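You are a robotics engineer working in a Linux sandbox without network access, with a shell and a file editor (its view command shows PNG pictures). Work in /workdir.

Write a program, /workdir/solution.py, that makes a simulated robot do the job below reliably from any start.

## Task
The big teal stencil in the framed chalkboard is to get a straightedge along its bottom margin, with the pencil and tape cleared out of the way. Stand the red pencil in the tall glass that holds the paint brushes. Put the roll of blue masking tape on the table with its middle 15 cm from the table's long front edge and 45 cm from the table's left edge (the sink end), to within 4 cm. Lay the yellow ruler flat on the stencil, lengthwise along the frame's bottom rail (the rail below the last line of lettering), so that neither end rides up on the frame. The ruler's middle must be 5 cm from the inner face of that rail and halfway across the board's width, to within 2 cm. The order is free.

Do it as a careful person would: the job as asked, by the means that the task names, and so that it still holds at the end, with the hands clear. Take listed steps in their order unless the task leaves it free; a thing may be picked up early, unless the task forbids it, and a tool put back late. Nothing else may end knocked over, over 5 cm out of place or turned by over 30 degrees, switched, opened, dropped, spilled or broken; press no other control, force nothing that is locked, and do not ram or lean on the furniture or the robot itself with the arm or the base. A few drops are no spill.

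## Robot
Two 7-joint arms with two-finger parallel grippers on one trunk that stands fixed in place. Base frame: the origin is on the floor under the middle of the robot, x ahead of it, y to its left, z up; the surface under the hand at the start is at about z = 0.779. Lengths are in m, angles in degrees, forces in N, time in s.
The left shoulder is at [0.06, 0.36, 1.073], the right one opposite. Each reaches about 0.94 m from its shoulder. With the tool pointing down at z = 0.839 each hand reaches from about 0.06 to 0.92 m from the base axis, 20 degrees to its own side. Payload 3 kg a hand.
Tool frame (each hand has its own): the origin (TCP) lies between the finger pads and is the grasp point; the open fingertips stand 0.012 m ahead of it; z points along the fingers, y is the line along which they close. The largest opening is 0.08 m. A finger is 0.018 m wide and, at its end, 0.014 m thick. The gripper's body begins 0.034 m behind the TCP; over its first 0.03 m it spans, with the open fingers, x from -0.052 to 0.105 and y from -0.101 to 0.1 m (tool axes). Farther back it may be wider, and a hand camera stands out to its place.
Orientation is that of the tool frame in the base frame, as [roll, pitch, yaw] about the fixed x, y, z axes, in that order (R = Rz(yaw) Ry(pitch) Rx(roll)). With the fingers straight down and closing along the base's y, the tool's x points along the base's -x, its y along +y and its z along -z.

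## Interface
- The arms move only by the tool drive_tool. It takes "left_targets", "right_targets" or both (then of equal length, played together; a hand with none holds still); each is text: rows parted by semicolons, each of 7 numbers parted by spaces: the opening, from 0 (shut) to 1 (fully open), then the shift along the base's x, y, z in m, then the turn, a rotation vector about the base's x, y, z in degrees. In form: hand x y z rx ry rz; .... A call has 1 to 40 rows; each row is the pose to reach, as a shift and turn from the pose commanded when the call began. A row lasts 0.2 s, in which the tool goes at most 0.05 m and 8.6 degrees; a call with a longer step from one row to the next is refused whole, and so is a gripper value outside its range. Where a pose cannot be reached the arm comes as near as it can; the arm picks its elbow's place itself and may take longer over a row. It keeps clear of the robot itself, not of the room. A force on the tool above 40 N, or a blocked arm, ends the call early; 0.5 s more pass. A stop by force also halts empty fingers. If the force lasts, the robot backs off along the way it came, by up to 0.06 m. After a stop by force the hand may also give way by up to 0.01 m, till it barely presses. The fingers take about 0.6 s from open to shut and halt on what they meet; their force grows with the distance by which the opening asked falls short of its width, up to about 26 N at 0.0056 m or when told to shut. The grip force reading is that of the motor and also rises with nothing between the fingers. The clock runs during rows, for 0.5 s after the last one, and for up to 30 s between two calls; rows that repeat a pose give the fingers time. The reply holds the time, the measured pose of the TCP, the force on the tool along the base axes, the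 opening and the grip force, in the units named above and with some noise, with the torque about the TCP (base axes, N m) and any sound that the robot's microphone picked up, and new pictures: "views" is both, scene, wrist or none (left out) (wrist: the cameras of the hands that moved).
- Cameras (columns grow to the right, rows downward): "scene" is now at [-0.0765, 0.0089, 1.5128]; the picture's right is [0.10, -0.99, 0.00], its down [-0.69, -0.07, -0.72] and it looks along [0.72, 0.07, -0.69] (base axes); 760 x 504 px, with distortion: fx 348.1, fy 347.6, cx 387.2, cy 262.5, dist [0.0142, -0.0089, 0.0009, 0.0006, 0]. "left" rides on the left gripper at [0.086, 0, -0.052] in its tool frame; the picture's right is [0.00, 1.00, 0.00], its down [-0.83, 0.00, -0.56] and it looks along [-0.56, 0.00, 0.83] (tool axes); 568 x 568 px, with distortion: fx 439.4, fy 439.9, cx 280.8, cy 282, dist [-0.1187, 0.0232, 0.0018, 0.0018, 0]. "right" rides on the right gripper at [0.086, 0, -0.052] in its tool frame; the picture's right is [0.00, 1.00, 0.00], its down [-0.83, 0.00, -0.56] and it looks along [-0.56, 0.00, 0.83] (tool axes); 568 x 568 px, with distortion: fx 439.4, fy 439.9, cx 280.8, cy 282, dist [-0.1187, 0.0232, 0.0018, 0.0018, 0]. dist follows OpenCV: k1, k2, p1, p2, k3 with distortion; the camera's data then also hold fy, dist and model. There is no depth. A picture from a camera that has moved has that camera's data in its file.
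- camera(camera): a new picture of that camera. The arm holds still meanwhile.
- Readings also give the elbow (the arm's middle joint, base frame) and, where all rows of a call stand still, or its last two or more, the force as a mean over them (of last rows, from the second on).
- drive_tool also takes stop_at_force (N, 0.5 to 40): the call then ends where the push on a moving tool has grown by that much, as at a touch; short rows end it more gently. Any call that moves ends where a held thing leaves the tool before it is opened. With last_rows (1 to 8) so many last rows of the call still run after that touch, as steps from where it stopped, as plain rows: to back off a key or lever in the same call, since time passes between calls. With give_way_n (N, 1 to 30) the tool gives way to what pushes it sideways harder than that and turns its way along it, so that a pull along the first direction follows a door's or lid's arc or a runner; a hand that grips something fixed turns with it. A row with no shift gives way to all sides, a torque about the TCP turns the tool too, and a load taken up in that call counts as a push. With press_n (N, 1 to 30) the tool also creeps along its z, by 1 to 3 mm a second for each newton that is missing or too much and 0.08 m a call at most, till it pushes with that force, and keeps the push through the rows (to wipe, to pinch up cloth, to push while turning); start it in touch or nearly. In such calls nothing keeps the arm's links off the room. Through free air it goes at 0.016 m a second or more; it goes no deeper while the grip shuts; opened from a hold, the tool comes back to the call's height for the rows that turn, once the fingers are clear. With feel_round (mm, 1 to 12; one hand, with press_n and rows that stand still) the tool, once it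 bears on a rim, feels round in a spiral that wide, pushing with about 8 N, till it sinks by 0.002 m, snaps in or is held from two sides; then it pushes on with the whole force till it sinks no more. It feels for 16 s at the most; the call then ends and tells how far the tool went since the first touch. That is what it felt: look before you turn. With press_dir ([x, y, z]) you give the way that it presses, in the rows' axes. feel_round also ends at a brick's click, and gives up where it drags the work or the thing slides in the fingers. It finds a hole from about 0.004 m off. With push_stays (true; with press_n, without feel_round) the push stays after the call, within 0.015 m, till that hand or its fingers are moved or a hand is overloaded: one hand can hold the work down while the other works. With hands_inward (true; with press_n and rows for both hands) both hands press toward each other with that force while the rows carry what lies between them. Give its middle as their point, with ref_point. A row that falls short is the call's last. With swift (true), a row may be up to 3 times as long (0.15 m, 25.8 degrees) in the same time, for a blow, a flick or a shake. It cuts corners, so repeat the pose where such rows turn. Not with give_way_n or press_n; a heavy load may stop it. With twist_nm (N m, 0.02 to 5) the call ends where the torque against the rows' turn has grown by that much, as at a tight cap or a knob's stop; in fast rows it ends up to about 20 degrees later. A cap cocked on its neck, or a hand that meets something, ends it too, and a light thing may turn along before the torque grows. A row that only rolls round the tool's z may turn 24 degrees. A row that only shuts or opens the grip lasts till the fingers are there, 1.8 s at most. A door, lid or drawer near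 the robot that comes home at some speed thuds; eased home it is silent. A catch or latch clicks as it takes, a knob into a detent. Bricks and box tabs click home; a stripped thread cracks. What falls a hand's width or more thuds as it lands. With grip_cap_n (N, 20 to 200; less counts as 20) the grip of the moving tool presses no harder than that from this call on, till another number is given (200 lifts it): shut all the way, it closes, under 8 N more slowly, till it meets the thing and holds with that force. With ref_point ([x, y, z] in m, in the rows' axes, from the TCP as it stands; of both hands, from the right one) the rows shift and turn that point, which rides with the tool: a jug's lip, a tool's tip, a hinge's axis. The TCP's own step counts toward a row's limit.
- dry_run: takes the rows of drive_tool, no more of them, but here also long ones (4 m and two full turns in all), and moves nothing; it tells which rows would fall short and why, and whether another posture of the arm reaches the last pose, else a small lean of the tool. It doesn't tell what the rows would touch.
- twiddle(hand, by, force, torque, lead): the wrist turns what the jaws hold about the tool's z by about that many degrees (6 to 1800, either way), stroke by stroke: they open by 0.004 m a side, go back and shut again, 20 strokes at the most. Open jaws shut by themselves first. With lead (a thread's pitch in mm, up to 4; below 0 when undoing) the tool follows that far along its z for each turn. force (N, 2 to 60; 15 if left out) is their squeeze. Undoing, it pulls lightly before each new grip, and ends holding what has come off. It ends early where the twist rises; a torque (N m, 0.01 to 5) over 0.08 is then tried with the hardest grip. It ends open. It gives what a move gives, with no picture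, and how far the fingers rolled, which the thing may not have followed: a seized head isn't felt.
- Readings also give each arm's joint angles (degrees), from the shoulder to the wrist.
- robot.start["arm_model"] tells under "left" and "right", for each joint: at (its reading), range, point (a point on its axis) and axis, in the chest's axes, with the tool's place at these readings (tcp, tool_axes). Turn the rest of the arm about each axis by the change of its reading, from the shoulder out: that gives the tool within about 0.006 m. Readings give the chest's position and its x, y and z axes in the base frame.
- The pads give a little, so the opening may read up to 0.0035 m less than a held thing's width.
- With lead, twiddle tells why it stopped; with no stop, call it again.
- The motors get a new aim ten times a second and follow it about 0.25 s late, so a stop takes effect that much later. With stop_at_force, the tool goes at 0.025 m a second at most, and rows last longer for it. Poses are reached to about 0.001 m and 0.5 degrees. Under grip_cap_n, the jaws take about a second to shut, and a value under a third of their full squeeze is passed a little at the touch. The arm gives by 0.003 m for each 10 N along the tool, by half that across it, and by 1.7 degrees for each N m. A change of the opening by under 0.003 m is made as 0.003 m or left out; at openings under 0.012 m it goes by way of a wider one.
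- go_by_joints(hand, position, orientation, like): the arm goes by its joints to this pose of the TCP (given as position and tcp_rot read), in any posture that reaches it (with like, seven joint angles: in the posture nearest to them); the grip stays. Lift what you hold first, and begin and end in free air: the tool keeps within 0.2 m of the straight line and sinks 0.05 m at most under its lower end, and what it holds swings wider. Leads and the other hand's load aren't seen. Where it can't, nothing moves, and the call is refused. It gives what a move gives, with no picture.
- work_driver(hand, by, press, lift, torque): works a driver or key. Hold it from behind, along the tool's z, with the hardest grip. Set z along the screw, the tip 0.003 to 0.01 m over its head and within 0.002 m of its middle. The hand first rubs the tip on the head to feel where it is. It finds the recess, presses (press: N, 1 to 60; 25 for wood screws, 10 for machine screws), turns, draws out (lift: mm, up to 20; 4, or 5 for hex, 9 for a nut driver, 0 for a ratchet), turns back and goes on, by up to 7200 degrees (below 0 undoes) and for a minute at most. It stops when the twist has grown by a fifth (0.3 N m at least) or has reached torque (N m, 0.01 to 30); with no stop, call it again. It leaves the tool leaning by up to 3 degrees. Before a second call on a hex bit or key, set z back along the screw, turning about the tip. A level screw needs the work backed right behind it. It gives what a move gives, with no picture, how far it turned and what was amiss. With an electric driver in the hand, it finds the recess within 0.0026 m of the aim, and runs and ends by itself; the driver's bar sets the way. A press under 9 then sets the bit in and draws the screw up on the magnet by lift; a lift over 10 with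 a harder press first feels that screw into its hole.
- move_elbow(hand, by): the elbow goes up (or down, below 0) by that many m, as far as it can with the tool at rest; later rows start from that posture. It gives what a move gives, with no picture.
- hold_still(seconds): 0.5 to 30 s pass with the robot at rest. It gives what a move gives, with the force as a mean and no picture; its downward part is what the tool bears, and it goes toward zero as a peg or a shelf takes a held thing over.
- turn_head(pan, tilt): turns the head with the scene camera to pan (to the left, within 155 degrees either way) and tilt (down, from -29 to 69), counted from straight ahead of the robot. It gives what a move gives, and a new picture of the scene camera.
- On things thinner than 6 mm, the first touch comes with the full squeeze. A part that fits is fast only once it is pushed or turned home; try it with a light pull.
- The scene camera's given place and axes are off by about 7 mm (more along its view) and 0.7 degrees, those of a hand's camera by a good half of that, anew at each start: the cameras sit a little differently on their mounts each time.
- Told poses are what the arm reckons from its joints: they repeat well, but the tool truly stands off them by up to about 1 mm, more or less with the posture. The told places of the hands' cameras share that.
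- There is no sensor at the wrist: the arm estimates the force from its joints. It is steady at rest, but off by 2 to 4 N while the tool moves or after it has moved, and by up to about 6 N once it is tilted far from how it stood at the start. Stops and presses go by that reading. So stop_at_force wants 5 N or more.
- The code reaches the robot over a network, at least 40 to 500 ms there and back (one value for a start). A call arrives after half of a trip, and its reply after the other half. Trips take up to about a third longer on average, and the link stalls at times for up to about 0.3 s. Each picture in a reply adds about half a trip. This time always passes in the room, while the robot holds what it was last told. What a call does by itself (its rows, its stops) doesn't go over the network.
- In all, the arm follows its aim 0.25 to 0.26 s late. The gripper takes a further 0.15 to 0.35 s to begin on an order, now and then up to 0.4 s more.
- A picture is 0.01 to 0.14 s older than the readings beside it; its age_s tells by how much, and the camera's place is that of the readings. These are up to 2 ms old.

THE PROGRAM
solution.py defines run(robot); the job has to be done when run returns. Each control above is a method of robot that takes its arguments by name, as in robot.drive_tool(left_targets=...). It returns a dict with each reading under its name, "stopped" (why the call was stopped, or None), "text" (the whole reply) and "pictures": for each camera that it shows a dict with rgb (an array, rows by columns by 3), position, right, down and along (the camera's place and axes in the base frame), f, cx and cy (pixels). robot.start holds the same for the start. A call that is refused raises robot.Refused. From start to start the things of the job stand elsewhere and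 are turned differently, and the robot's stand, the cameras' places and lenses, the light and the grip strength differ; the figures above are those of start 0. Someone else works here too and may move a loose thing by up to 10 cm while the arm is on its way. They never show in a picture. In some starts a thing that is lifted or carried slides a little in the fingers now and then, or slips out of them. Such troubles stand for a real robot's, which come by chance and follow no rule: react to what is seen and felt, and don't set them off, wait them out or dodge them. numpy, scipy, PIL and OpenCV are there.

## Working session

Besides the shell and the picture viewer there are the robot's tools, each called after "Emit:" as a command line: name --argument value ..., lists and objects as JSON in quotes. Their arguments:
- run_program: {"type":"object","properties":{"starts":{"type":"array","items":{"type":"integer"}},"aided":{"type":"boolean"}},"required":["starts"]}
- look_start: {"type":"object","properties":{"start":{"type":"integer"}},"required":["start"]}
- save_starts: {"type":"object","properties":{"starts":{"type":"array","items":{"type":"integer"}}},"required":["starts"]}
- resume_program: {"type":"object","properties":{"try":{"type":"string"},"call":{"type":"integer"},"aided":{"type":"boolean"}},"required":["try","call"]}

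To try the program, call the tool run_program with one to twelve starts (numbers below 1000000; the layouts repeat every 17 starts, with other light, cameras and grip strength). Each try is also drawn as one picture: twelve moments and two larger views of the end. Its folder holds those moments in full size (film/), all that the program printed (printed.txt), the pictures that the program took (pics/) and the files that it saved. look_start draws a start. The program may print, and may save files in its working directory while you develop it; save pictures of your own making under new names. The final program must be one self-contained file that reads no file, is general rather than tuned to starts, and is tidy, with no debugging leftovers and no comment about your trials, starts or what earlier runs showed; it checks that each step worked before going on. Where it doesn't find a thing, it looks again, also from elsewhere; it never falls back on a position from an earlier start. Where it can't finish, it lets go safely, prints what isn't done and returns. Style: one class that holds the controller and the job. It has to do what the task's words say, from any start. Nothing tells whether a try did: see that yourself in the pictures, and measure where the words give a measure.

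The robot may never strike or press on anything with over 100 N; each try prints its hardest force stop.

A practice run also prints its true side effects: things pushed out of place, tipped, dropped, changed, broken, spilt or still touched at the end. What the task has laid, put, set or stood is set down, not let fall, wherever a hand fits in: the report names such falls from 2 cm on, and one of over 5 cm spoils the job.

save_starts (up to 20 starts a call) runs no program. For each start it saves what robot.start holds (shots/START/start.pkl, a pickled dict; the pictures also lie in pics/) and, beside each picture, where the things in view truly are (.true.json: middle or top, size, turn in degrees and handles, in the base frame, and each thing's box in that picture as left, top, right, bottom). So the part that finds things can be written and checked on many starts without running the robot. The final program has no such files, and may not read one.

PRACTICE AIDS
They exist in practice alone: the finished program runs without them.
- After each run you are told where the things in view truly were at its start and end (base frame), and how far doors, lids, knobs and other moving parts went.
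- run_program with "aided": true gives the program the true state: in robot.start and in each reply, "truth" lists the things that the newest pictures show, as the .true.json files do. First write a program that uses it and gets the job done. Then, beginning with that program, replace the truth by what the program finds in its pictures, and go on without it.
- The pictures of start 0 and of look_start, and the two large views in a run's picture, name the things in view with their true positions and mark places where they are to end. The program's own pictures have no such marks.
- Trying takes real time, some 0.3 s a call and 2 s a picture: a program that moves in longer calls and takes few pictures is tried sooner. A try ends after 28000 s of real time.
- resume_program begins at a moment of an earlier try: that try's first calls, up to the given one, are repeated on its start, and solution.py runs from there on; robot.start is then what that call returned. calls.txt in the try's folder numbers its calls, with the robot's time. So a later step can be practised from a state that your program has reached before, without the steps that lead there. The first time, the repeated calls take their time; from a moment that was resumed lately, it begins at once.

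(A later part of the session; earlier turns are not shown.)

```bash
cd /workdir; mkdir -p dev; cat > dev/tab.py <<'E'
import pickle, json, numpy as np, cv2, sys
ims=[]
for i in range(17):
    s=pickle.load(open(f'shots/{i}/start.pkl','rb'))
    T={}
    for c in ['scene','left','right']:
        for t in json.load(open(f'shots/{i}/pics/000_{c}.true.json'))['things']:
            T[(t['name'],str(t.get('centre',t.get('top'))))]=t
    print('==',i,s['left_position'],s['left_tcp_rot'],s['right_position'],s['right_tcp_rot'],s['head pan, tilt'], s['pictures']['scene']['position'], s['chest position'])
    for (n,_),t in T.items():
        print('   ',n,{k:v for k,v in t.items() if k not in('name','box','own_corners')})
    ims.append(s['pictures']['scene']['rgb'])
for k in range(0,17,4):
    g=ims[k:k+4]
    while len(g)<4: g.append(np.zeros_like(ims[0]))
    cv2.imwrite(f'dev/m{k}.png',np.vstack([np.hstack(g[:2]),np.hstack(g[2:])])[:,:,::-1])
E
python3 dev/tab.py
```

```text
== 0 [0.6057, 0.1696, 1.2052] [-180.0, 0.1, 180.0] [0.5165, -0.3209, 1.217] [180.0, -0.1, -179.9] [5.8, 44.0] [-0.0765  0.0089  1.5128] [0.0002, -0.0001, 1.073]
    pencil {'centre': [0.731, -0.12, 0.792], 'size': [0.172, 0.008, 0.008], 'yaw': -70.0, 'tilt': 13, 'foot_top_z': [0.788, 0.797]}
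    tall glass {'centre': [0.413, -0.467, 0.854], 'size': [0.064, 0.062, 0.15], 'yaw': -14.0, 'tilt': 0, 'foot_top_z': [0.779, 0.929]}
    masking tape {'centre': [0.75, 0.07, 0.801], 'size': [0.112, 0.112, 0.025], 'yaw': -90.0, 'tilt': 0, 'foot_top_z': [0.789, 0.814]}
    wooden table leaf {'top': [0.46, -0.08, 0.779], 'size': [1.56, 0.27], 'yaw': -90.0}
    ruler {'centre': [0.435, -0.083, 0.78], 'size': [0.312, 0.034, 0.003], 'yaw': -85.0, 'tilt': 0, 'foot_top_z': [0.779, 0.782]}
    screen transfer {'centre': [0.803, -0.05, 0.789], 'corners': [[0.95, -0.278, 0.789], [0.95, 0.179, 0.789], [0.656, 0.179, 0.789], [0.656, -0.278, 0.789]], 'top_z': 0.789, 'lies_open': 0.99}
    art brush {'centre': [0.43, -0.454, 0.905], 'size': [0.225, 0.009, 0.01], 'yaw': 36.0, 'tilt': 87, 'foot_top_z': [0.793, 1.018]}
    art brush {'centre': [0.415, -0.445, 0.905], 'size': [0.225, 0.009, 0.01], 'yaw': 84.0, 'tilt': 90, 'foot_top_z': [0.793, 1.018]}
    art brush {'centre': [0.434, -0.466, 0.905], 'size': [0.225, 0.009, 0.01], 'yaw': 4.0, 'tilt': 84, 'foot_top_z': [0.793, 1.018]}
    art brush {'centre': [0.403, -0.45, 0.903], 'size': [0.225, 0.009, 0.01], 'yaw': 81.0, 'tilt': 95, 'foot_top_z': [0.792, 1.015]}
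== 1 [0.5614, 0.2115, 1.1855] [179.9, 0.0, 179.9] [0.4957, -0.2522, 1.1636] [-180.0, 0.1, -180.0] [12.3, 48.3] [-0.0819  0.018   1.5064] [0.0, -0.0001, 1.0729]
    pencil {'centre': [0.631, -0.12, 0.792], 'size': [0.172, 0.008, 0.008], 'yaw': -70.0, 'tilt': 13, 'foot_top_z': [0.788, 0.797]}
    tall glass {'centre': [0.38, -0.21, 0.854], 'size': [0.064, 0.062, 0.15], 'yaw': -125.0, 'tilt': 0, 'foot_top_z': [0.779, 0.929]}
    masking tape {'centre': [0.65, 0.07, 0.801], 'size': [0.112, 0.112, 0.025], 'yaw': -90.0, 'tilt': 0, 'foot_top_z': [0.789, 0.814]}
    wooden table leaf {'top': [0.36, -0.08, 0.779], 'size': [1.56, 0.27], 'yaw': -90.0}
    ruler {'centre': [0.251, -0.029, 0.78], 'size': [0.312, 0.034, 0.003], 'yaw': -85.0, 'tilt': 0, 'foot_top_z': [0.779, 0.782]}
    screen transfer {'centre': [0.703, -0.05, 0.789], 'corners': [[0.85, -0.279, 0.789], [0.85, 0.178, 0.789], [0.556, 0.178, 0.789], [0.556, -0.279, 0.789]], 'top_z': 0.789, 'lies_open': 0.99}
    art brush {'centre': [0.4, -0.22, 0.905], 'size': [0.225, 0.009, 0.01], 'yaw': -28.0, 'tilt': 90, 'foot_top_z': [0.793, 1.018]}
    art brush {'centre': [0.4, -0.207, 0.903], 'size': [0.225, 0.009, 0.01], 'yaw': -31.0, 'tilt': 95, 'foot_top_z': [0.792, 1.015]}
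    art brush {'centre': [0.385, -0.231, 0.905], 'size': [0.225, 0.009, 0.01], 'yaw': -76.0, 'tilt': 87, 'foot_top_z': [0.793, 1.018]}
    art brush {'centre': [0.374, -0.23, 0.905], 'size': [0.225, 0.009, 0.01], 'yaw': -107.0, 'tilt': 84, 'foot_top_z': [0.793, 1.018]}
    red paste jar {'centre': [0.614, -0.353, 0.802], 'size': [0.071, 0.071, 0.04], 'yaw': 5.0, 'tilt': 0, 'foot_top_z': [0.782, 0.822]}
    yellow paste jar {'centre': [0.688, -0.348, 0.802], 'size': [0.071, 0.071, 0.04], 'yaw': 5.0, 'tilt': 0, 'foot_top_z': [0.782, 0.822]}
    red paste lid {'centre': [0.583, -0.431, 0.788], 'size': [0.073, 0.072, 0.012], 'yaw': -90.0, 'tilt': 176, 'foot_top_z': [0.779, 0.796]}
== 2 [0.5167, 0.1926, 1.1641] [-179.9, 0.0, 180.0] [0.4609, -0.2688, 1.2188] [180.0, 0.0, 180.0] [6.2, 51.0] [-0.0832  0.0087  1.5025] [0.0, -0.0002, 1.073]
    pencil {'centre': [0.631, -0.12, 0.792], 'size': [0.172, 0.008, 0.008], 'yaw': -70.0, 'tilt': 13, 'foot_top_z': [0.788, 0.797]}
    tall glass {'centre': [0.462, -0.461, 0.854], 'size': [0.064, 0.062, 0.15], 'yaw': -70.0, 'tilt': 0, 'foot_top_z': [0.779, 0.929]}
    masking tape {'centre': [0.65, 0.07, 0.801], 'size': [0.112, 0.112, 0.025], 'yaw': -90.0, 'tilt': 0, 'foot_top_z': [0.789, 0.814]}
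    wooden table leaf {'top': [0.36, -0.08, 0.779], 'size': [1.56, 0.27], 'yaw': -90.0}
    ruler {'centre': [0.246, -0.011, 0.78], 'size': [0.312, 0.034, 0.003], 'yaw': -85.0, 'tilt': 0, 'foot_top_z': [0.779, 0.782]}
    screen transfer {'centre': [0.703, -0.05, 0.789], 'corners': [[0.85, -0.279, 0.789], [0.85, 0.178, 0.789], [0.556, 0.178, 0.789], [0.556, -0.279, 0.789]], 'top_z': 0.789, 'lies_open': 0.99}
    art brush {'centre': [0.471, -0.443, 0.903], 'size': [0.225, 0.009, 0.01], 'yaw': 25.0, 'tilt': 95, 'foot_top_z': [0.792, 1.015]}
    art brush {'centre': [0.481, -0.451, 0.905], 'size': [0.225, 0.009, 0.01], 'yaw': 28.0, 'tilt': 90, 'foot_top_z': [0.793, 1.018]}
    art brush {'centre': [0.482, -0.468, 0.905], 'size': [0.225, 0.009, 0.01], 'yaw': -20.0, 'tilt': 87, 'foot_top_z': [0.793, 1.018]}
    art brush {'centre': [0.475, -0.478, 0.905], 'size': [0.225, 0.009, 0.01], 'yaw': -51.0, 'tilt': 84, 'foot_top_z': [0.793, 1.018]}
== 3 [0.5242, 0.1501, 1.1652] [180.0, 0.0, 180.0] [0.5586, -0.3473, 1.2086] [180.0, 0.0, 180.0] [5.7, 40.4] [-0.0735  0.0091  1.5184] [-0.0001, -0.0001, 1.0731]
    pencil {'centre': [0.681, -0.17, 0.792], 'size': [0.172, 0.008, 0.008], 'yaw': -70.0, 'tilt': 13, 'foot_top_z': [0.788, 0.797]}
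    tall glass {'centre': [0.424, -0.361, 0.854], 'size': [0.064, 0.062, 0.15], 'yaw': -163.0, 'tilt': 0, 'foot_top_z': [0.779, 0.929]}
    masking tape {'centre': [0.7, 0.02, 0.801], 'size': [0.112, 0.112, 0.025], 'yaw': -90.0, 'tilt': 0, 'foot_top_z': [0.789, 0.814]}
    wooden table leaf {'top': [0.41, -0.13, 0.779], 'size': [1.56, 0.27], 'yaw': -90.0}
    ruler {'centre': [0.348, -0.059, 0.78], 'size': [0.312, 0.034, 0.003], 'yaw': -85.0, 'tilt': 0, 'foot_top_z': [0.779, 0.782]}
    screen transfer {'centre': [0.753, -0.1, 0.789], 'corners': [[0.9, -0.328, 0.789], [0.9, 0.129, 0.789], [0.606, 0.129, 0.789], [0.606, -0.328, 0.789]], 'top_z': 0.789, 'lies_open': 0.99}
    art brush {'centre': [0.441, -0.371, 0.903], 'size': [0.225, 0.009, 0.01], 'yaw': -69.0, 'tilt': 95, 'foot_top_z': [0.792, 1.015]}
    art brush {'centre': [0.433, -0.381, 0.905], 'size': [0.225, 0.009, 0.01], 'yaw': -65.0, 'tilt': 90, 'foot_top_z': [0.793, 1.018]}
    art brush {'centre': [0.416, -0.381, 0.905], 'size': [0.225, 0.009, 0.01], 'yaw': -113.0, 'tilt': 87, 'foot_top_z': [0.793, 1.018]}
    art brush {'centre': [0.407, -0.373, 0.905], 'size': [0.225, 0.009, 0.01], 'yaw': -145.0, 'tilt': 84, 'foot_top_z': [0.793, 1.018]}
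    red paste jar {'centre': [0.664, -0.403, 0.802], 'size': [0.071, 0.071, 0.04], 'yaw': 5.0, 'tilt': 0, 'foot_top_z': [0.782, 0.822]}
== 4 [0.4955, 0.1585, 1.1616] [180.0, 0.0, 180.0] [0.4714, -0.2881, 1.2078] [180.0, 0.0, -180.0] [4.6, 49.3] [-0.0791  0.0068  1.5024] [-0.0, -0.0001, 1.073]
    pencil {'centre': [0.681, -0.17, 0.792], 'size': [0.172, 0.008, 0.008], 'yaw': -70.0, 'tilt': 13, 'foot_top_z': [0.788, 0.797]}
    tall glass {'centre': [0.436, -0.375, 0.854], 'size': [0.064, 0.062, 0.15], 'yaw': -34.0, 'tilt': 0, 'foot_top_z': [0.779, 0.929]}
    masking tape {'centre': [0.7, 0.02, 0.801], 'size': [0.112, 0.112, 0.025], 'yaw': -90.0, 'tilt': 0, 'foot_top_z': [0.789, 0.814]}
    wooden table leaf {'top': [0.41, -0.13, 0.779], 'size': [1.56, 0.27], 'yaw': -90.0}
    ruler {'centre': [0.331, -0.079, 0.78], 'size': [0.312, 0.034, 0.003], 'yaw': -85.0, 'tilt': 0, 'foot_top_z': [0.779, 0.782]}
    screen transfer {'centre': [0.753, -0.1, 0.789], 'corners': [[0.9, -0.328, 0.789], [0.9, 0.129, 0.789], [0.606, 0.129, 0.789], [0.606, -0.328, 0.789]], 'top_z': 0.789, 'lies_open': 0.99}
    art brush {'centre': [0.446, -0.355, 0.905], 'size': [0.225, 0.009, 0.01], 'yaw': 64.0, 'tilt': 90, 'foot_top_z': [0.793, 1.018]}
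    art brush {'centre': [0.457, -0.369, 0.905], 'size': [0.225, 0.009, 0.01], 'yaw': 16.0, 'tilt': 87, 'foot_top_z': [0.793, 1.018]}
    art brush {'centre': [0.433, -0.355, 0.903], 'size': [0.225, 0.009, 0.01], 'yaw': 61.0, 'tilt': 95, 'foot_top_z': [0.792, 1.015]}
    art brush {'centre': [0.456, -0.381, 0.905], 'size': [0.225, 0.009, 0.01], 'yaw': -16.0, 'tilt': 84, 'foot_top_z': [0.793, 1.018]}
== 5 [0.4844, 0.3069, 1.1406] [180.0, 0.0, -180.0] [0.5835, -0.1306, 1.2054] [-180.0, 0.0, 180.0] [18.6, 50.4] [-0.0865  0.0261  1.5033] [0.0001, -0.0, 1.073]
    pencil {'centre': [0.631, -0.12, 0.792], 'size': [0.172, 0.008, 0.008], 'yaw': -70.0, 'tilt': 13, 'foot_top_z': [0.788, 0.797]}
    tall glass {'centre': [0.247, -0.082, 0.854], 'size': [0.064, 0.062, 0.15], 'yaw': -120.0, 'tilt': 0, 'foot_top_z': [0.779, 0.929]}
    masking tape {'centre': [0.65, 0.07, 0.801], 'size': [0.112, 0.112, 0.025], 'yaw': -90.0, 'tilt': 0, 'foot_top_z': [0.789, 0.814]}
    ruler {'centre': [0.469, 0.145, 0.78], 'size': [0.312, 0.034, 0.003], 'yaw': -85.0, 'tilt': 0, 'foot_top_z': [0.779, 0.782]}
    screen transfer {'centre': [0.703, -0.05, 0.789], 'corners': [[0.85, -0.279, 0.789], [0.85, 0.178, 0.789], [0.556, 0.178, 0.789], [0.556, -0.279, 0.789]], 'top_z': 0.789, 'lies_open': 0.99}
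    art brush {'centre': [0.267, -0.09, 0.905], 'size': [0.225, 0.009, 0.01], 'yaw': -22.0, 'tilt': 90, 'foot_top_z': [0.793, 1.018]}
    art brush {'centre': [0.266, -0.078, 0.903], 'size': [0.225, 0.009, 0.01], 'yaw': -26.0, 'tilt': 95, 'foot_top_z': [0.792, 1.015]}
    art brush {'centre': [0.254, -0.102, 0.905], 'size': [0.225, 0.009, 0.01], 'yaw': -71.0, 'tilt': 87, 'foot_top_z': [0.793, 1.018]}
    art brush {'centre': [0.242, -0.103, 0.905], 'size': [0.225, 0.009, 0.01], 'yaw': -102.0, 'tilt': 84, 'foot_top_z': [0.793, 1.018]}
== 6 [0.5477, 0.2071, 1.1681] [179.9, -0.1, 179.9] [0.6179, -0.2587, 1.2039] [-180.0, -0.1, -180.0] [10.0, 52.7] [-0.0859  0.0138  1.5   ] [-0.0001, -0.0, 1.073]
    pencil {'centre': [0.681, -0.12, 0.792], 'size': [0.172, 0.008, 0.008], 'yaw': -70.0, 'tilt': 13, 'foot_top_z': [0.788, 0.797]}
    tall glass {'centre': [0.44, -0.402, 0.854], 'size': [0.064, 0.062, 0.15], 'yaw': -165.0, 'tilt': 0, 'foot_top_z': [0.779, 0.929]}
    masking tape {'centre': [0.7, 0.07, 0.801], 'size': [0.112, 0.112, 0.025], 'yaw': -90.0, 'tilt': 0, 'foot_top_z': [0.789, 0.814]}
    wooden table leaf {'top': [0.41, -0.08, 0.779], 'size': [1.56, 0.27], 'yaw': -90.0}
    ruler {'centre': [0.425, 0.0, 0.78], 'size': [0.312, 0.034, 0.003], 'yaw': -85.0, 'tilt': 0, 'foot_top_z': [0.779, 0.782]}
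    screen transfer {'centre': [0.753, -0.05, 0.789], 'corners': [[0.9, -0.279, 0.789], [0.9, 0.178, 0.789], [0.606, 0.178, 0.789], [0.606, -0.279, 0.789]], 'top_z': 0.789, 'lies_open': 0.99}
    art brush {'centre': [0.457, -0.413, 0.903], 'size': [0.225, 0.009, 0.01], 'yaw': -71.0, 'tilt': 95, 'foot_top_z': [0.792, 1.015]}
    art brush {'centre': [0.448, -0.422, 0.905], 'size': [0.225, 0.009, 0.01], 'yaw': -68.0, 'tilt': 90, 'foot_top_z': [0.793, 1.018]}
    art brush {'centre': [0.431, -0.422, 0.905], 'size': [0.225, 0.009, 0.01], 'yaw': -116.0, 'tilt': 87, 'foot_top_z': [0.793, 1.018]}
    art brush {'centre': [0.422, -0.413, 0.905], 'size': [0.225, 0.009, 0.01], 'yaw': -147.0, 'tilt': 84, 'foot_top_z': [0.793, 1.018]}
    red paste jar {'centre': [0.664, -0.353, 0.802], 'size': [0.071, 0.071, 0.04], 'yaw': 5.0, 'tilt': 0, 'foot_top_z': [0.782, 0.822]}
    yellow paste jar {'centre': [0.738, -0.348, 0.802], 'size': [0.071, 0.071, 0.04], 'yaw': 5.0, 'tilt': 0, 'foot_top_z': [0.782, 0.822]}
== 7 [0.5124, 0.0969, 1.1826] [-180.0, 0.0, 179.9] [0.5985, -0.3381, 1.1915] [-180.0, 0.0, 179.9] [2.9, 43.9] [-0.076   0.0046  1.513 ] [-0.0, -0.0, 1.073]
    pencil {'centre': [0.681, -0.17, 0.792], 'size': [0.172, 0.008, 0.008], 'yaw': -70.0, 'tilt': 13, 'foot_top_z': [0.788, 0.797]}
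    tall glass {'centre': [0.33, -0.459, 0.854], 'size': [0.064, 0.062, 0.15], 'yaw': -129.0, 'tilt': 0, 'foot_top_z': [0.779, 0.929]}
    masking tape {'centre': [0.7, 0.02, 0.801], 'size': [0.112, 0.112, 0.025], 'yaw': -90.0, 'tilt': 0, 'foot_top_z': [0.789, 0.814]}
    wooden table leaf {'top': [0.41, -0.13, 0.779], 'size': [1.56, 0.27], 'yaw': -90.0}
    ruler {'centre': [0.365, -0.119, 0.78], 'size': [0.312, 0.034, 0.003], 'yaw': -85.0, 'tilt': 0, 'foot_top_z': [0.779, 0.782]}
    screen transfer {'centre': [0.753, -0.1, 0.789], 'corners': [[0.9, -0.329, 0.789], [0.9, 0.128, 0.789], [0.606, 0.128, 0.789], [0.606, -0.329, 0.789]], 'top_z': 0.789, 'lies_open': 0.99}
    art brush {'centre': [0.35, -0.458, 0.903], 'size': [0.225, 0.009, 0.01], 'yaw': -34.0, 'tilt': 95, 'foot_top_z': [0.792, 1.015]}
    art brush {'centre': [0.349, -0.47, 0.905], 'size': [0.225, 0.009, 0.01], 'yaw': -31.0, 'tilt': 90, 'foot_top_z': [0.793, 1.018]}
    red paste jar {'centre': [0.664, -0.403, 0.802], 'size': [0.071, 0.071, 0.04], 'yaw': 5.0, 'tilt': 0, 'foot_top_z': [0.782, 0.822]}
    art brush {'centre': [0.334, -0.48, 0.905], 'size': [0.225, 0.009, 0.01], 'yaw': -79.0, 'tilt': 87, 'foot_top_z': [0.793, 1.018]}
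    art brush {'centre': [0.322, -0.479, 0.905], 'size': [0.225, 0.009, 0.01], 'yaw': -110.0, 'tilt': 84, 'foot_top_z': [0.793, 1.018]}
    yellow paste jar {'centre': [0.738, -0.398, 0.802], 'size': [0.071, 0.071, 0.04], 'yaw': 5.0, 'tilt': 0, 'foot_top_z': [0.782, 0.822]}
    red paste lid {'centre': [0.633, -0.481, 0.788], 'size': [0.073, 0.072, 0.012], 'yaw': -90.0, 'tilt': 176, 'foot_top_z': [0.779, 0.796]}
== 8 [0.4987, 0.2352, 1.1943] [-180.0, 0.1, 179.9] [0.4698, -0.2563, 1.189] [179.9, 0.0, 179.9] [10.6, 59.1] [-0.0933  0.0132  1.4916] [0.0, -0.0001, 1.0729]
    pencil {'centre': [0.631, -0.12, 0.792], 'size': [0.172, 0.008, 0.008], 'yaw': -70.0, 'tilt': 13, 'foot_top_z': [0.788, 0.797]}
    tall glass {'centre': [0.379, -0.371, 0.854], 'size': [0.064, 0.062, 0.15], 'yaw': -121.0, 'tilt': 0, 'foot_top_z': [0.779, 0.929]}
    masking tape {'centre': [0.65, 0.07, 0.801], 'size': [0.112, 0.112, 0.025], 'yaw': -90.0, 'tilt': 0, 'foot_top_z': [0.789, 0.814]}
    wooden table leaf {'top': [0.36, -0.08, 0.779], 'size': [1.56, 0.27], 'yaw': -90.0}
    ruler {'centre': [0.306, 0.054, 0.78], 'size': [0.312, 0.034, 0.003], 'yaw': -85.0, 'tilt': 0, 'foot_top_z': [0.779, 0.782]}
    screen transfer {'centre': [0.703, -0.05, 0.789], 'corners': [[0.85, -0.279, 0.789], [0.85, 0.178, 0.789], [0.556, 0.178, 0.789], [0.556, -0.279, 0.789]], 'top_z': 0.789, 'lies_open': 0.99}
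    art brush {'centre': [0.398, -0.367, 0.903], 'size': [0.225, 0.009, 0.01], 'yaw': -26.0, 'tilt': 95, 'foot_top_z': [0.792, 1.015]}
    art brush {'centre': [0.399, -0.38, 0.905], 'size': [0.225, 0.009, 0.01], 'yaw': -23.0, 'tilt': 90, 'foot_top_z': [0.793, 1.018]}
    art brush {'centre': [0.386, -0.391, 0.905], 'size': [0.225, 0.009, 0.01], 'yaw': -71.0, 'tilt': 87, 'foot_top_z': [0.793, 1.018]}
    art brush {'centre': [0.374, -0.392, 0.905], 'size': [0.225, 0.009, 0.01], 'yaw': -102.0, 'tilt': 84, 'foot_top_z': [0.793, 1.018]}
    red paste jar {'centre': [0.614, -0.353, 0.802], 'size': [0.071, 0.071, 0.04], 'yaw': 5.0, 'tilt': 0, 'foot_top_z': [0.782, 0.822]}
== 9 [0.587, 0.1162, 1.2408] [-180.0, 0.0, -180.0] [0.5117, -0.2769, 1.1836] [-180.0, 0.0, -180.0] [3.1, 37.7] [-0.0711  0.005   1.5228] [-0.0, 0.0002, 1.0729]
    pencil {'centre': [0.731, -0.17, 0.792], 'size': [0.172, 0.008, 0.008], 'yaw': -70.0, 'tilt': 13, 'foot_top_z': [0.788, 0.797]}
    tall glass {'centre': [0.544, -0.514, 0.854], 'size': [0.064, 0.062, 0.15], 'yaw': 123.0, 'tilt': 0, 'foot_top_z': [0.779, 0.929]}
    masking tape {'centre': [0.75, 0.02, 0.801], 'size': [0.112, 0.112, 0.025], 'yaw': -90.0, 'tilt': 0, 'foot_top_z': [0.789, 0.814]}
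    wooden table leaf {'top': [0.46, -0.13, 0.779], 'size': [1.56, 0.27], 'yaw': -90.0}
    ruler {'centre': [0.543, -0.141, 0.78], 'size': [0.312, 0.034, 0.003], 'yaw': -85.0, 'tilt': 0, 'foot_top_z': [0.779, 0.782]}
    screen transfer {'centre': [0.803, -0.1, 0.789], 'corners': [[0.95, -0.329, 0.789], [0.95, 0.128, 0.789], [0.656, 0.128, 0.789], [0.656, -0.329, 0.789]], 'top_z': 0.789, 'lies_open': 0.99}
    art brush {'centre': [0.528, -0.501, 0.905], 'size': [0.225, 0.009, 0.01], 'yaw': 141.0, 'tilt': 84, 'foot_top_z': [0.793, 1.018]}
    art brush {'centre': [0.522, -0.511, 0.905], 'size': [0.225, 0.009, 0.01], 'yaw': 172.0, 'tilt': 87, 'foot_top_z': [0.793, 1.018]}
    art brush {'centre': [0.527, -0.528, 0.905], 'size': [0.225, 0.009, 0.01], 'yaw': -140.0, 'tilt': 90, 'foot_top_z': [0.793, 1.018]}
    art brush {'centre': [0.539, -0.533, 0.903], 'size': [0.225, 0.009, 0.01], 'yaw': -143.0, 'tilt': 95, 'foot_top_z': [0.792, 1.015]}
== 10 [0.5423, 0.1529, 1.1462] [-180.0, 0.0, 179.9] [0.4665, -0.253, 1.2319] [-180.0, 0.0, -179.8] [3.5, 55.1] [-0.0874  0.0047  1.4969] [-0.0002, -0.0, 1.0729]
    pencil {'centre': [0.731, -0.17, 0.792], 'size': [0.172, 0.008, 0.008], 'yaw': -70.0, 'tilt': 13, 'foot_top_z': [0.788, 0.797]}
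    tall glass {'centre': [0.368, -0.315, 0.854], 'size': [0.064, 0.062, 0.15], 'yaw': -81.0, 'tilt': 0, 'foot_top_z': [0.779, 0.929]}
    masking tape {'centre': [0.75, 0.02, 0.801], 'size': [0.112, 0.112, 0.025], 'yaw': -90.0, 'tilt': 0, 'foot_top_z': [0.789, 0.814]}
    wooden table leaf {'top': [0.46, -0.13, 0.779], 'size': [1.56, 0.27], 'yaw': -90.0}
    ruler {'centre': [0.525, -0.061, 0.78], 'size': [0.312, 0.034, 0.003], 'yaw': -85.0, 'tilt': 0, 'foot_top_z': [0.779, 0.782]}
    screen transfer {'centre': [0.803, -0.1, 0.789], 'corners': [[0.95, -0.329, 0.789], [0.95, 0.128, 0.789], [0.656, 0.128, 0.789], [0.656, -0.329, 0.789]], 'top_z': 0.789, 'lies_open': 0.99}
    art brush {'centre': [0.389, -0.309, 0.905], 'size': [0.225, 0.009, 0.01], 'yaw': 16.0, 'tilt': 90, 'foot_top_z': [0.793, 1.018]}
    art brush {'centre': [0.38, -0.299, 0.903], 'size': [0.225, 0.009, 0.01], 'yaw': 13.0, 'tilt': 95, 'foot_top_z': [0.792, 1.015]}
    art brush {'centre': [0.386, -0.326, 0.905], 'size': [0.225, 0.009, 0.01], 'yaw': -32.0, 'tilt': 87, 'foot_top_z': [0.793, 1.018]}
    art brush {'centre': [0.377, -0.334, 0.905], 'size': [0.225, 0.009, 0.01], 'yaw': -63.0, 'tilt': 84, 'foot_top_z': [0.793, 1.018]}
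== 11 [0.4641, 0.1397, 1.2464] [-179.8, -0.2, -179.9] [0.5702, -0.381, 1.2482] [-180.0, 0.0, 180.0] [5.1, 48.0] [-0.0801  0.0075  1.5067] [0.0, -0.0001, 1.0731]
    pencil {'centre': [0.681, -0.17, 0.792], 'size': [0.172, 0.008, 0.008], 'yaw': -70.0, 'tilt': 13, 'foot_top_z': [0.788, 0.797]}
    tall glass {'centre': [0.482, -0.442, 0.854], 'size': [0.064, 0.062, 0.15], 'yaw': -169.0, 'tilt': 0, 'foot_top_z': [0.779, 0.929]}
    masking tape {'centre': [0.7, 0.02, 0.801], 'size': [0.112, 0.112, 0.025], 'yaw': -90.0, 'tilt': 0, 'foot_top_z': [0.789, 0.814]}
    wooden table leaf {'top': [0.41, -0.13, 0.779], 'size': [1.56, 0.27], 'yaw': -90.0}
    ruler {'centre': [0.308, -0.197, 0.78], 'size': [0.312, 0.034, 0.003], 'yaw': -85.0, 'tilt': 0, 'foot_top_z': [0.779, 0.782]}
    screen transfer {'centre': [0.753, -0.1, 0.789], 'corners': [[0.9, -0.328, 0.789], [0.9, 0.129, 0.789], [0.606, 0.129, 0.789], [0.606, -0.328, 0.789]], 'top_z': 0.789, 'lies_open': 0.99}
    art brush {'centre': [0.498, -0.454, 0.903], 'size': [0.225, 0.009, 0.01], 'yaw': -74.0, 'tilt': 95, 'foot_top_z': [0.792, 1.015]}
    art brush {'centre': [0.489, -0.463, 0.905], 'size': [0.225, 0.009, 0.01], 'yaw': -71.0, 'tilt': 90, 'foot_top_z': [0.793, 1.018]}
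    art brush {'centre': [0.472, -0.461, 0.905], 'size': [0.225, 0.009, 0.01], 'yaw': -119.0, 'tilt': 87, 'foot_top_z': [0.793, 1.018]}
    art brush {'centre': [0.464, -0.452, 0.905], 'size': [0.225, 0.009, 0.01], 'yaw': -150.0, 'tilt': 84, 'foot_top_z': [0.793, 1.018]}
== 12 [0.602, 0.147, 1.2403] [-180.0, -0.1, 179.9] [0.58, -0.3156, 1.2092] [-180.0, 0.0, -180.0] [11.3, 44.8] [-0.0784  0.0171  1.5115] [-0.0001, 0.0, 1.0732]
    pencil {'centre': [0.681, -0.12, 0.792], 'size': [0.172, 0.008, 0.008], 'yaw': -70.0, 'tilt': 13, 'foot_top_z': [0.788, 0.797]}
    tall glass {'centre': [0.448, -0.348, 0.854], 'size': [0.064, 0.062, 0.15], 'yaw': 21.0, 'tilt': 0, 'foot_top_z': [0.779, 0.929]}
    masking tape {'centre': [0.7, 0.07, 0.801], 'size': [0.112, 0.112, 0.025], 'yaw': -90.0, 'tilt': 0, 'foot_top_z': [0.789, 0.814]}
    wooden table leaf {'top': [0.41, -0.08, 0.779], 'size': [1.56, 0.27], 'yaw': -90.0}
    ruler {'centre': [0.299, -0.146, 0.78], 'size': [0.312, 0.034, 0.003], 'yaw': -85.0, 'tilt': 0, 'foot_top_z': [0.779, 0.782]}
    screen transfer {'centre': [0.753, -0.05, 0.789], 'corners': [[0.9, -0.279, 0.789], [0.9, 0.178, 0.789], [0.606, 0.178, 0.789], [0.606, -0.279, 0.789]], 'top_z': 0.789, 'lies_open': 0.99}
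    art brush {'centre': [0.464, -0.335, 0.905], 'size': [0.225, 0.009, 0.01], 'yaw': 39.0, 'tilt': 84, 'foot_top_z': [0.793, 1.018]}
    art brush {'centre': [0.455, -0.328, 0.905], 'size': [0.225, 0.009, 0.01], 'yaw': 70.0, 'tilt': 87, 'foot_top_z': [0.793, 1.018]}
    art brush {'centre': [0.437, -0.329, 0.905], 'size': [0.225, 0.009, 0.01], 'yaw': 118.0, 'tilt': 90, 'foot_top_z': [0.793, 1.018]}
    art brush {'centre': [0.43, -0.339, 0.903], 'size': [0.225, 0.009, 0.01], 'yaw': 115.0, 'tilt': 95, 'foot_top_z': [0.792, 1.015]}
    red paste jar {'centre': [0.664, -0.353, 0.802], 'size': [0.071, 0.071, 0.04], 'yaw': 5.0, 'tilt': 0, 'foot_top_z': [0.782, 0.822]}
    yellow paste jar {'centre': [0.738, -0.348, 0.802], 'size': [0.071, 0.071, 0.04], 'yaw': 5.0, 'tilt': 0, 'foot_top_z': [0.782, 0.822]}
    red paste lid {'centre': [0.633, -0.431, 0.788], 'size': [0.073, 0.072, 0.012], 'yaw': -90.0, 'tilt': 176, 'foot_top_z': [0.779, 0.796]}
== 13 [0.5933, 0.2947, 1.1892] [180.0, 0.0, -180.0] [0.5148, -0.2169, 1.201] [180.0, 0.1, 179.9] [14.1, 62.5] [-0.0985  0.0164  1.4874] [0.0001, -0.0001, 1.073]
    pencil {'centre': [0.681, -0.12, 0.792], 'size': [0.172, 0.008, 0.008], 'yaw': -70.0, 'tilt': 13, 'foot_top_z': [0.788, 0.797]}
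    tall glass {'centre': [0.492, -0.301, 0.854], 'size': [0.064, 0.062, 0.15], 'yaw': 166.0, 'tilt': 0, 'foot_top_z': [0.779, 0.929]}
    masking tape {'centre': [0.7, 0.07, 0.801], 'size': [0.112, 0.112, 0.025], 'yaw': -90.0, 'tilt': 0, 'foot_top_z': [0.789, 0.814]}
    wooden table leaf {'top': [0.41, -0.08, 0.779], 'size': [1.56, 0.27], 'yaw': -90.0}
    ruler {'centre': [0.293, 0.068, 0.78], 'size': [0.312, 0.034, 0.003], 'yaw': -85.0, 'tilt': 0, 'foot_top_z': [0.779, 0.782]}
    screen transfer {'centre': [0.753, -0.05, 0.789], 'corners': [[0.9, -0.279, 0.789], [0.9, 0.178, 0.789], [0.606, 0.178, 0.789], [0.606, -0.279, 0.789]], 'top_z': 0.789, 'lies_open': 0.99}
    art brush {'centre': [0.471, -0.302, 0.905], 'size': [0.225, 0.009, 0.01], 'yaw': -176.0, 'tilt': 84, 'foot_top_z': [0.793, 1.018]}
    art brush {'centre': [0.474, -0.314, 0.905], 'size': [0.225, 0.009, 0.01], 'yaw': -145.0, 'tilt': 87, 'foot_top_z': [0.793, 1.018]}
    art brush {'centre': [0.501, -0.319, 0.903], 'size': [0.225, 0.009, 0.01], 'yaw': -100.0, 'tilt': 95, 'foot_top_z': [0.792, 1.015]}
    art brush {'centre': [0.489, -0.323, 0.905], 'size': [0.225, 0.009, 0.01], 'yaw': -97.0, 'tilt': 90, 'foot_top_z': [0.793, 1.018]}
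== 14 [0.5049, 0.145, 1.1687] [179.9, 0.0, -179.9] [0.5291, -0.2104, 1.1581] [179.9, 0.0, 179.9] [6.9, 44.7] [-0.0773  0.0105  1.5118] [-0.0001, 0.0001, 1.073]
    pencil {'centre': [0.681, -0.12, 0.792], 'size': [0.172, 0.008, 0.008], 'yaw': -70.0, 'tilt': 13, 'foot_top_z': [0.788, 0.797]}
    tall glass {'centre': [0.429, -0.362, 0.854], 'size': [0.064, 0.062, 0.15], 'yaw': -11.0, 'tilt': 0, 'foot_top_z': [0.779, 0.929]}
    masking tape {'centre': [0.7, 0.07, 0.801], 'size': [0.112, 0.112, 0.025], 'yaw': -90.0, 'tilt': 0, 'foot_top_z': [0.789, 0.814]}
    wooden table leaf {'top': [0.41, -0.08, 0.779], 'size': [1.56, 0.27], 'yaw': -90.0}
    ruler {'centre': [0.482, 0.06, 0.78], 'size': [0.312, 0.034, 0.003], 'yaw': -85.0, 'tilt': 0, 'foot_top_z': [0.779, 0.782]}
    screen transfer {'centre': [0.753, -0.05, 0.789], 'corners': [[0.9, -0.279, 0.789], [0.9, 0.178, 0.789], [0.606, 0.178, 0.789], [0.606, -0.279, 0.789]], 'top_z': 0.789, 'lies_open': 0.99}
    art brush {'centre': [0.446, -0.348, 0.905], 'size': [0.225, 0.009, 0.01], 'yaw': 39.0, 'tilt': 87, 'foot_top_z': [0.793, 1.018]}
    art brush {'centre': [0.43, -0.34, 0.905], 'size': [0.225, 0.009, 0.01], 'yaw': 87.0, 'tilt': 90, 'foot_top_z': [0.793, 1.018]}
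    art brush {'centre': [0.45, -0.36, 0.905], 'size': [0.225, 0.009, 0.01], 'yaw': 7.0, 'tilt': 84, 'foot_top_z': [0.793, 1.018]}
    art brush {'centre': [0.418, -0.345, 0.903], 'size': [0.225, 0.009, 0.01], 'yaw': 83.0, 'tilt': 95, 'foot_top_z': [0.792, 1.015]}
    red paste jar {'centre': [0.664, -0.353, 0.802], 'size': [0.071, 0.071, 0.04], 'yaw': 5.0, 'tilt': 0, 'foot_top_z': [0.782, 0.822]}
    yellow paste jar {'centre': [0.738, -0.348, 0.802], 'size': [0.071, 0.071, 0.04], 'yaw': 5.0, 'tilt': 0, 'foot_top_z': [0.782, 0.822]}
    red paste lid {'centre': [0.633, -0.431, 0.788], 'size': [0.073, 0.072, 0.012], 'yaw': -90.0, 'tilt': 176, 'foot_top_z': [0.779, 0.796]}
== 15 [0.6528, 0.2426, 1.1666] [-179.9, 0.0, -179.9] [0.5651, -0.2472, 1.2291] [179.9, 0.1, -180.0] [8.2, 45.0] [-0.0778  0.0124  1.5113] [-0.0001, -0.0, 1.0729]
    pencil {'centre': [0.631, -0.17, 0.792], 'size': [0.172, 0.008, 0.008], 'yaw': -70.0, 'tilt': 13, 'foot_top_z': [0.788, 0.797]}
    tall glass {'centre': [0.327, -0.328, 0.854], 'size': [0.064, 0.062, 0.15], 'yaw': 103.0, 'tilt': 0, 'foot_top_z': [0.779, 0.929]}
    masking tape {'centre': [0.65, 0.02, 0.801], 'size': [0.112, 0.112, 0.025], 'yaw': -90.0, 'tilt': 0, 'foot_top_z': [0.789, 0.814]}
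    wooden table leaf {'top': [0.36, -0.13, 0.779], 'size': [1.56, 0.27], 'yaw': -90.0}
    ruler {'centre': [0.403, 0.008, 0.78], 'size': [0.312, 0.034, 0.003], 'yaw': -85.0, 'tilt': 0, 'foot_top_z': [0.779, 0.782]}
    screen transfer {'centre': [0.703, -0.1, 0.789], 'corners': [[0.85, -0.329, 0.789], [0.85, 0.128, 0.789], [0.556, 0.128, 0.789], [0.556, -0.329, 0.789]], 'top_z': 0.789, 'lies_open': 0.99}
    art brush {'centre': [0.316, -0.31, 0.905], 'size': [0.225, 0.009, 0.01], 'yaw': 121.0, 'tilt': 84, 'foot_top_z': [0.793, 1.018]}
    art brush {'centre': [0.308, -0.318, 0.905], 'size': [0.225, 0.009, 0.01], 'yaw': 152.0, 'tilt': 87, 'foot_top_z': [0.793, 1.018]}
    art brush {'centre': [0.316, -0.345, 0.903], 'size': [0.225, 0.009, 0.01], 'yaw': -163.0, 'tilt': 95, 'foot_top_z': [0.792, 1.015]}
    art brush {'centre': [0.306, -0.336, 0.905], 'size': [0.225, 0.009, 0.01], 'yaw': -160.0, 'tilt': 90, 'foot_top_z': [0.793, 1.018]}
    backing sheet {'centre': [0.672, 0.46, 0.779], 'corners': [[0.822, 0.23, 0.779], [0.822, 0.69, 0.779], [0.522, 0.69, 0.779], [0.522, 0.23, 0.779]], 'top_z': 0.779, 'lies_open': 1.0}
== 16 [0.6253, 0.1424, 1.1609] [180.0, 0.0, -180.0] [0.4285, -0.2858, 1.2129] [179.9, 0.0, 179.9] [0.0, 41.4] [-0.0738  0.      1.5169] [0.0, -0.0, 1.073]
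    pencil {'centre': [0.681, -0.17, 0.792], 'size': [0.172, 0.008, 0.008], 'yaw': -70.0, 'tilt': 13, 'foot_top_z': [0.788, 0.797]}
    tall glass {'centre': [0.434, -0.498, 0.854], 'size': [0.064, 0.062, 0.15], 'yaw': -66.0, 'tilt': 0, 'foot_top_z': [0.779, 0.929]}
    masking tape {'centre': [0.7, 0.02, 0.801], 'size': [0.112, 0.112, 0.025], 'yaw': -90.0, 'tilt': 0, 'foot_top_z': [0.789, 0.814]}
    wooden table leaf {'top': [0.41, -0.13, 0.779], 'size': [1.56, 0.27], 'yaw': -90.0}
    ruler {'centre': [0.318, -0.04, 0.78], 'size': [0.312, 0.034, 0.003], 'yaw': -85.0, 'tilt': 0, 'foot_top_z': [0.779, 0.782]}
    screen transfer {'centre': [0.753, -0.1, 0.789], 'corners': [[0.9, -0.328, 0.789], [0.9, 0.129, 0.789], [0.606, 0.129, 0.789], [0.606, -0.328, 0.789]], 'top_z': 0.789, 'lies_open': 0.99}
    art brush {'centre': [0.442, -0.48, 0.903], 'size': [0.225, 0.009, 0.01], 'yaw': 28.0, 'tilt': 95, 'foot_top_z': [0.792, 1.015]}
    art brush {'centre': [0.453, -0.486, 0.905], 'size': [0.225, 0.009, 0.01], 'yaw': 31.0, 'tilt': 90, 'foot_top_z': [0.793, 1.018]}
    art brush {'centre': [0.455, -0.504, 0.905], 'size': [0.225, 0.009, 0.01], 'yaw': -17.0, 'tilt': 87, 'foot_top_z': [0.793, 1.018]}
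    art brush {'centre': [0.448, -0.514, 0.905], 'size': [0.225, 0.009, 0.01], 'yaw': -48.0, 'tilt': 84, 'foot_top_z': [0.793, 1.018]}
```

View /workdir/dev/m0.png

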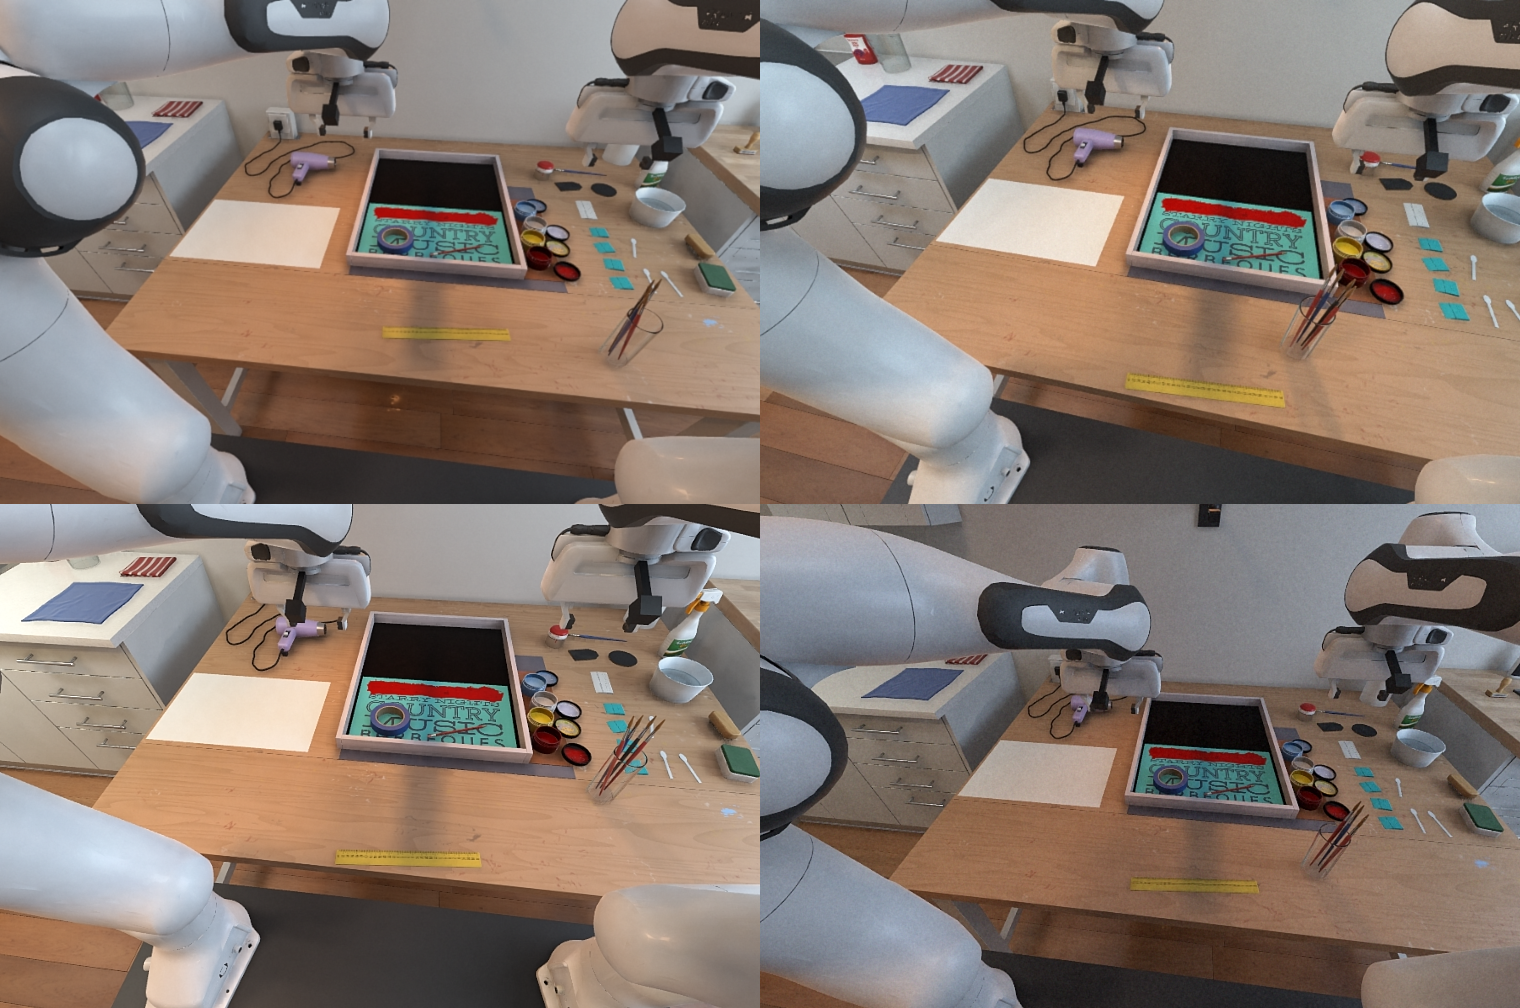

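View /workdir/dev/m4.png

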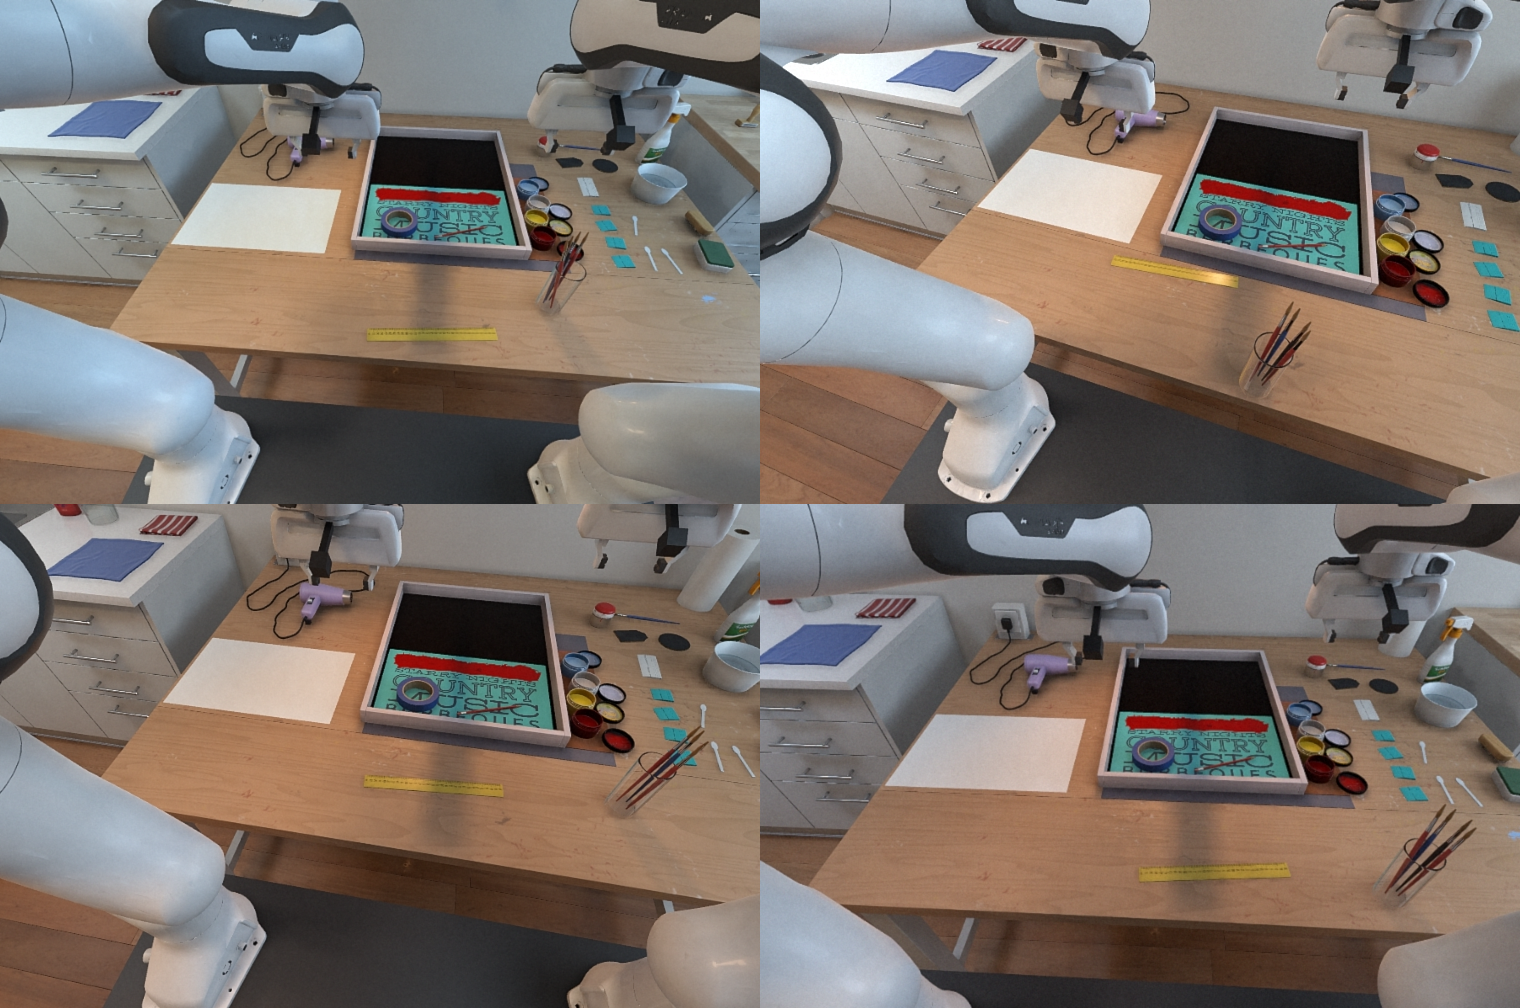

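```bash
cd /workdir; python3 - <<'E'
import pickle, numpy as np, cv2
ims=[cv2.resize(pickle.load(open(f'shots/{i}/start.pkl','rb'))['pictures']['scene']['rgb'],(506,336),interpolation=cv2.INTER_AREA) for i in range(8,17)]
cv2.imwrite('dev/m8.png',np.vstack([np.hstack(ims[k:k+3]) for k in (0,3,6)])[:,:,::-1])
for i in range(17):
    s=pickle.load(open(f'shots/{i}/start.pkl','rb'))
    print(i,[(c,p['f'],p['cx'],p['cy'],np.round(p['dist'][:2],3).tolist()) for c,p in s['pictures'].items()])
E
```

```text
0 [('scene', 348.1, 387.2, 262.5, [0.014, -0.009]), ('right', 439.4, 280.8, 282.0, [-0.119, 0.023]), ('left', 439.4, 280.8, 282.0, [-0.119, 0.023])]
1 [('scene', 370.1, 387.2, 262.5, [0.014, -0.009]), ('right', 439.4, 280.8, 282.0, [-0.119, 0.023]), ('left', 439.4, 280.8, 282.0, [-0.119, 0.023])]
2 [('scene', 356.7, 387.2, 262.5, [0.014, -0.009]), ('right', 439.4, 280.8, 282.0, [-0.119, 0.023]), ('left', 439.4, 280.8, 282.0, [-0.119, 0.023])]
3 [('scene', 322.0, 387.2, 262.5, [0.014, -0.009]), ('right', 439.4, 280.8, 282.0, [-0.119, 0.023]), ('left', 439.4, 280.8, 282.0, [-0.119, 0.023])]
4 [('scene', 344.0, 387.2, 262.5, [0.014, -0.009]), ('right', 439.4, 280.8, 282.0, [-0.119, 0.023]), ('left', 439.4, 280.8, 282.0, [-0.119, 0.023])]
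5 [('scene', 376.3, 387.2, 262.5, [0.014, -0.009]), ('right', 439.4, 280.8, 282.0, [-0.119, 0.023]), ('left', 439.4, 280.8, 282.0, [-0.119, 0.023])]
6 [('scene', 382.6, 387.2, 262.5, [0.014, -0.009]), ('right', 439.4, 280.8, 282.0, [-0.119, 0.023]), ('left', 439.4, 280.8, 282.0, [-0.119, 0.023])]
7 [('scene', 396.3, 387.2, 262.5, [0.014, -0.009]), ('right', 439.4, 280.8, 282.0, [-0.119, 0.023]), ('left', 439.4, 280.8, 282.0, [-0.119, 0.023])]
8 [('scene', 406.8, 387.2, 262.5, [0.014, -0.009]), ('right', 439.4, 280.8, 282.0, [-0.119, 0.023]), ('left', 439.4, 280.8, 282.0, [-0.119, 0.023])]
9 [('scene', 350.8, 387.2, 262.5, [0.014, -0.009]), ('right', 439.4, 280.8, 282.0, [-0.119, 0.023]), ('left', 439.4, 280.8, 282.0, [-0.119, 0.023])]
10 [('scene', 361.2, 387.2, 262.5, [0.014, -0.009]), ('right', 439.4, 280.8, 282.0, [-0.119, 0.023]), ('left', 439.4, 280.8, 282.0, [-0.119, 0.023])]
11 [('scene', 405.3, 387.2, 262.5, [0.014, -0.009]), ('right', 439.4, 280.8, 282.0, [-0.119, 0.023]), ('left', 439.4, 280.8, 282.0, [-0.119, 0.023])]
12 [('scene', 369.3, 387.2, 262.5, [0.014, -0.009]), ('right', 439.4, 280.8, 282.0, [-0.119, 0.023]), ('left', 439.4, 280.8, 282.0, [-0.119, 0.023])]
13 [('scene', 308.1, 387.2, 262.5, [0.014, -0.009]), ('right', 439.4, 280.8, 282.0, [-0.119, 0.023]), ('left', 439.4, 280.8, 282.0, [-0.119, 0.023])]
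14 [('scene', 311.6, 387.2, 262.5, [0.014, -0.009]), ('right', 439.4, 280.8, 282.0, [-0.119, 0.023]), ('left', 439.4, 280.8, 282.0, [-0.119, 0.023])]
15 [('scene', 401.4, 387.2, 262.5, [0.014, -0.009]), ('right', 439.4, 280.8, 282.0, [-0.119, 0.023]), ('left', 439.4, 280.8, 282.0, [-0.119, 0.023])]
16 [('scene', 310.0, 387.2, 262.5, [0.014, -0.009]), ('right', 439.4, 280.8, 282.0, [-0.119, 0.023]), ('left', 439.4, 280.8, 282.0, [-0.119, 0.023])]
```

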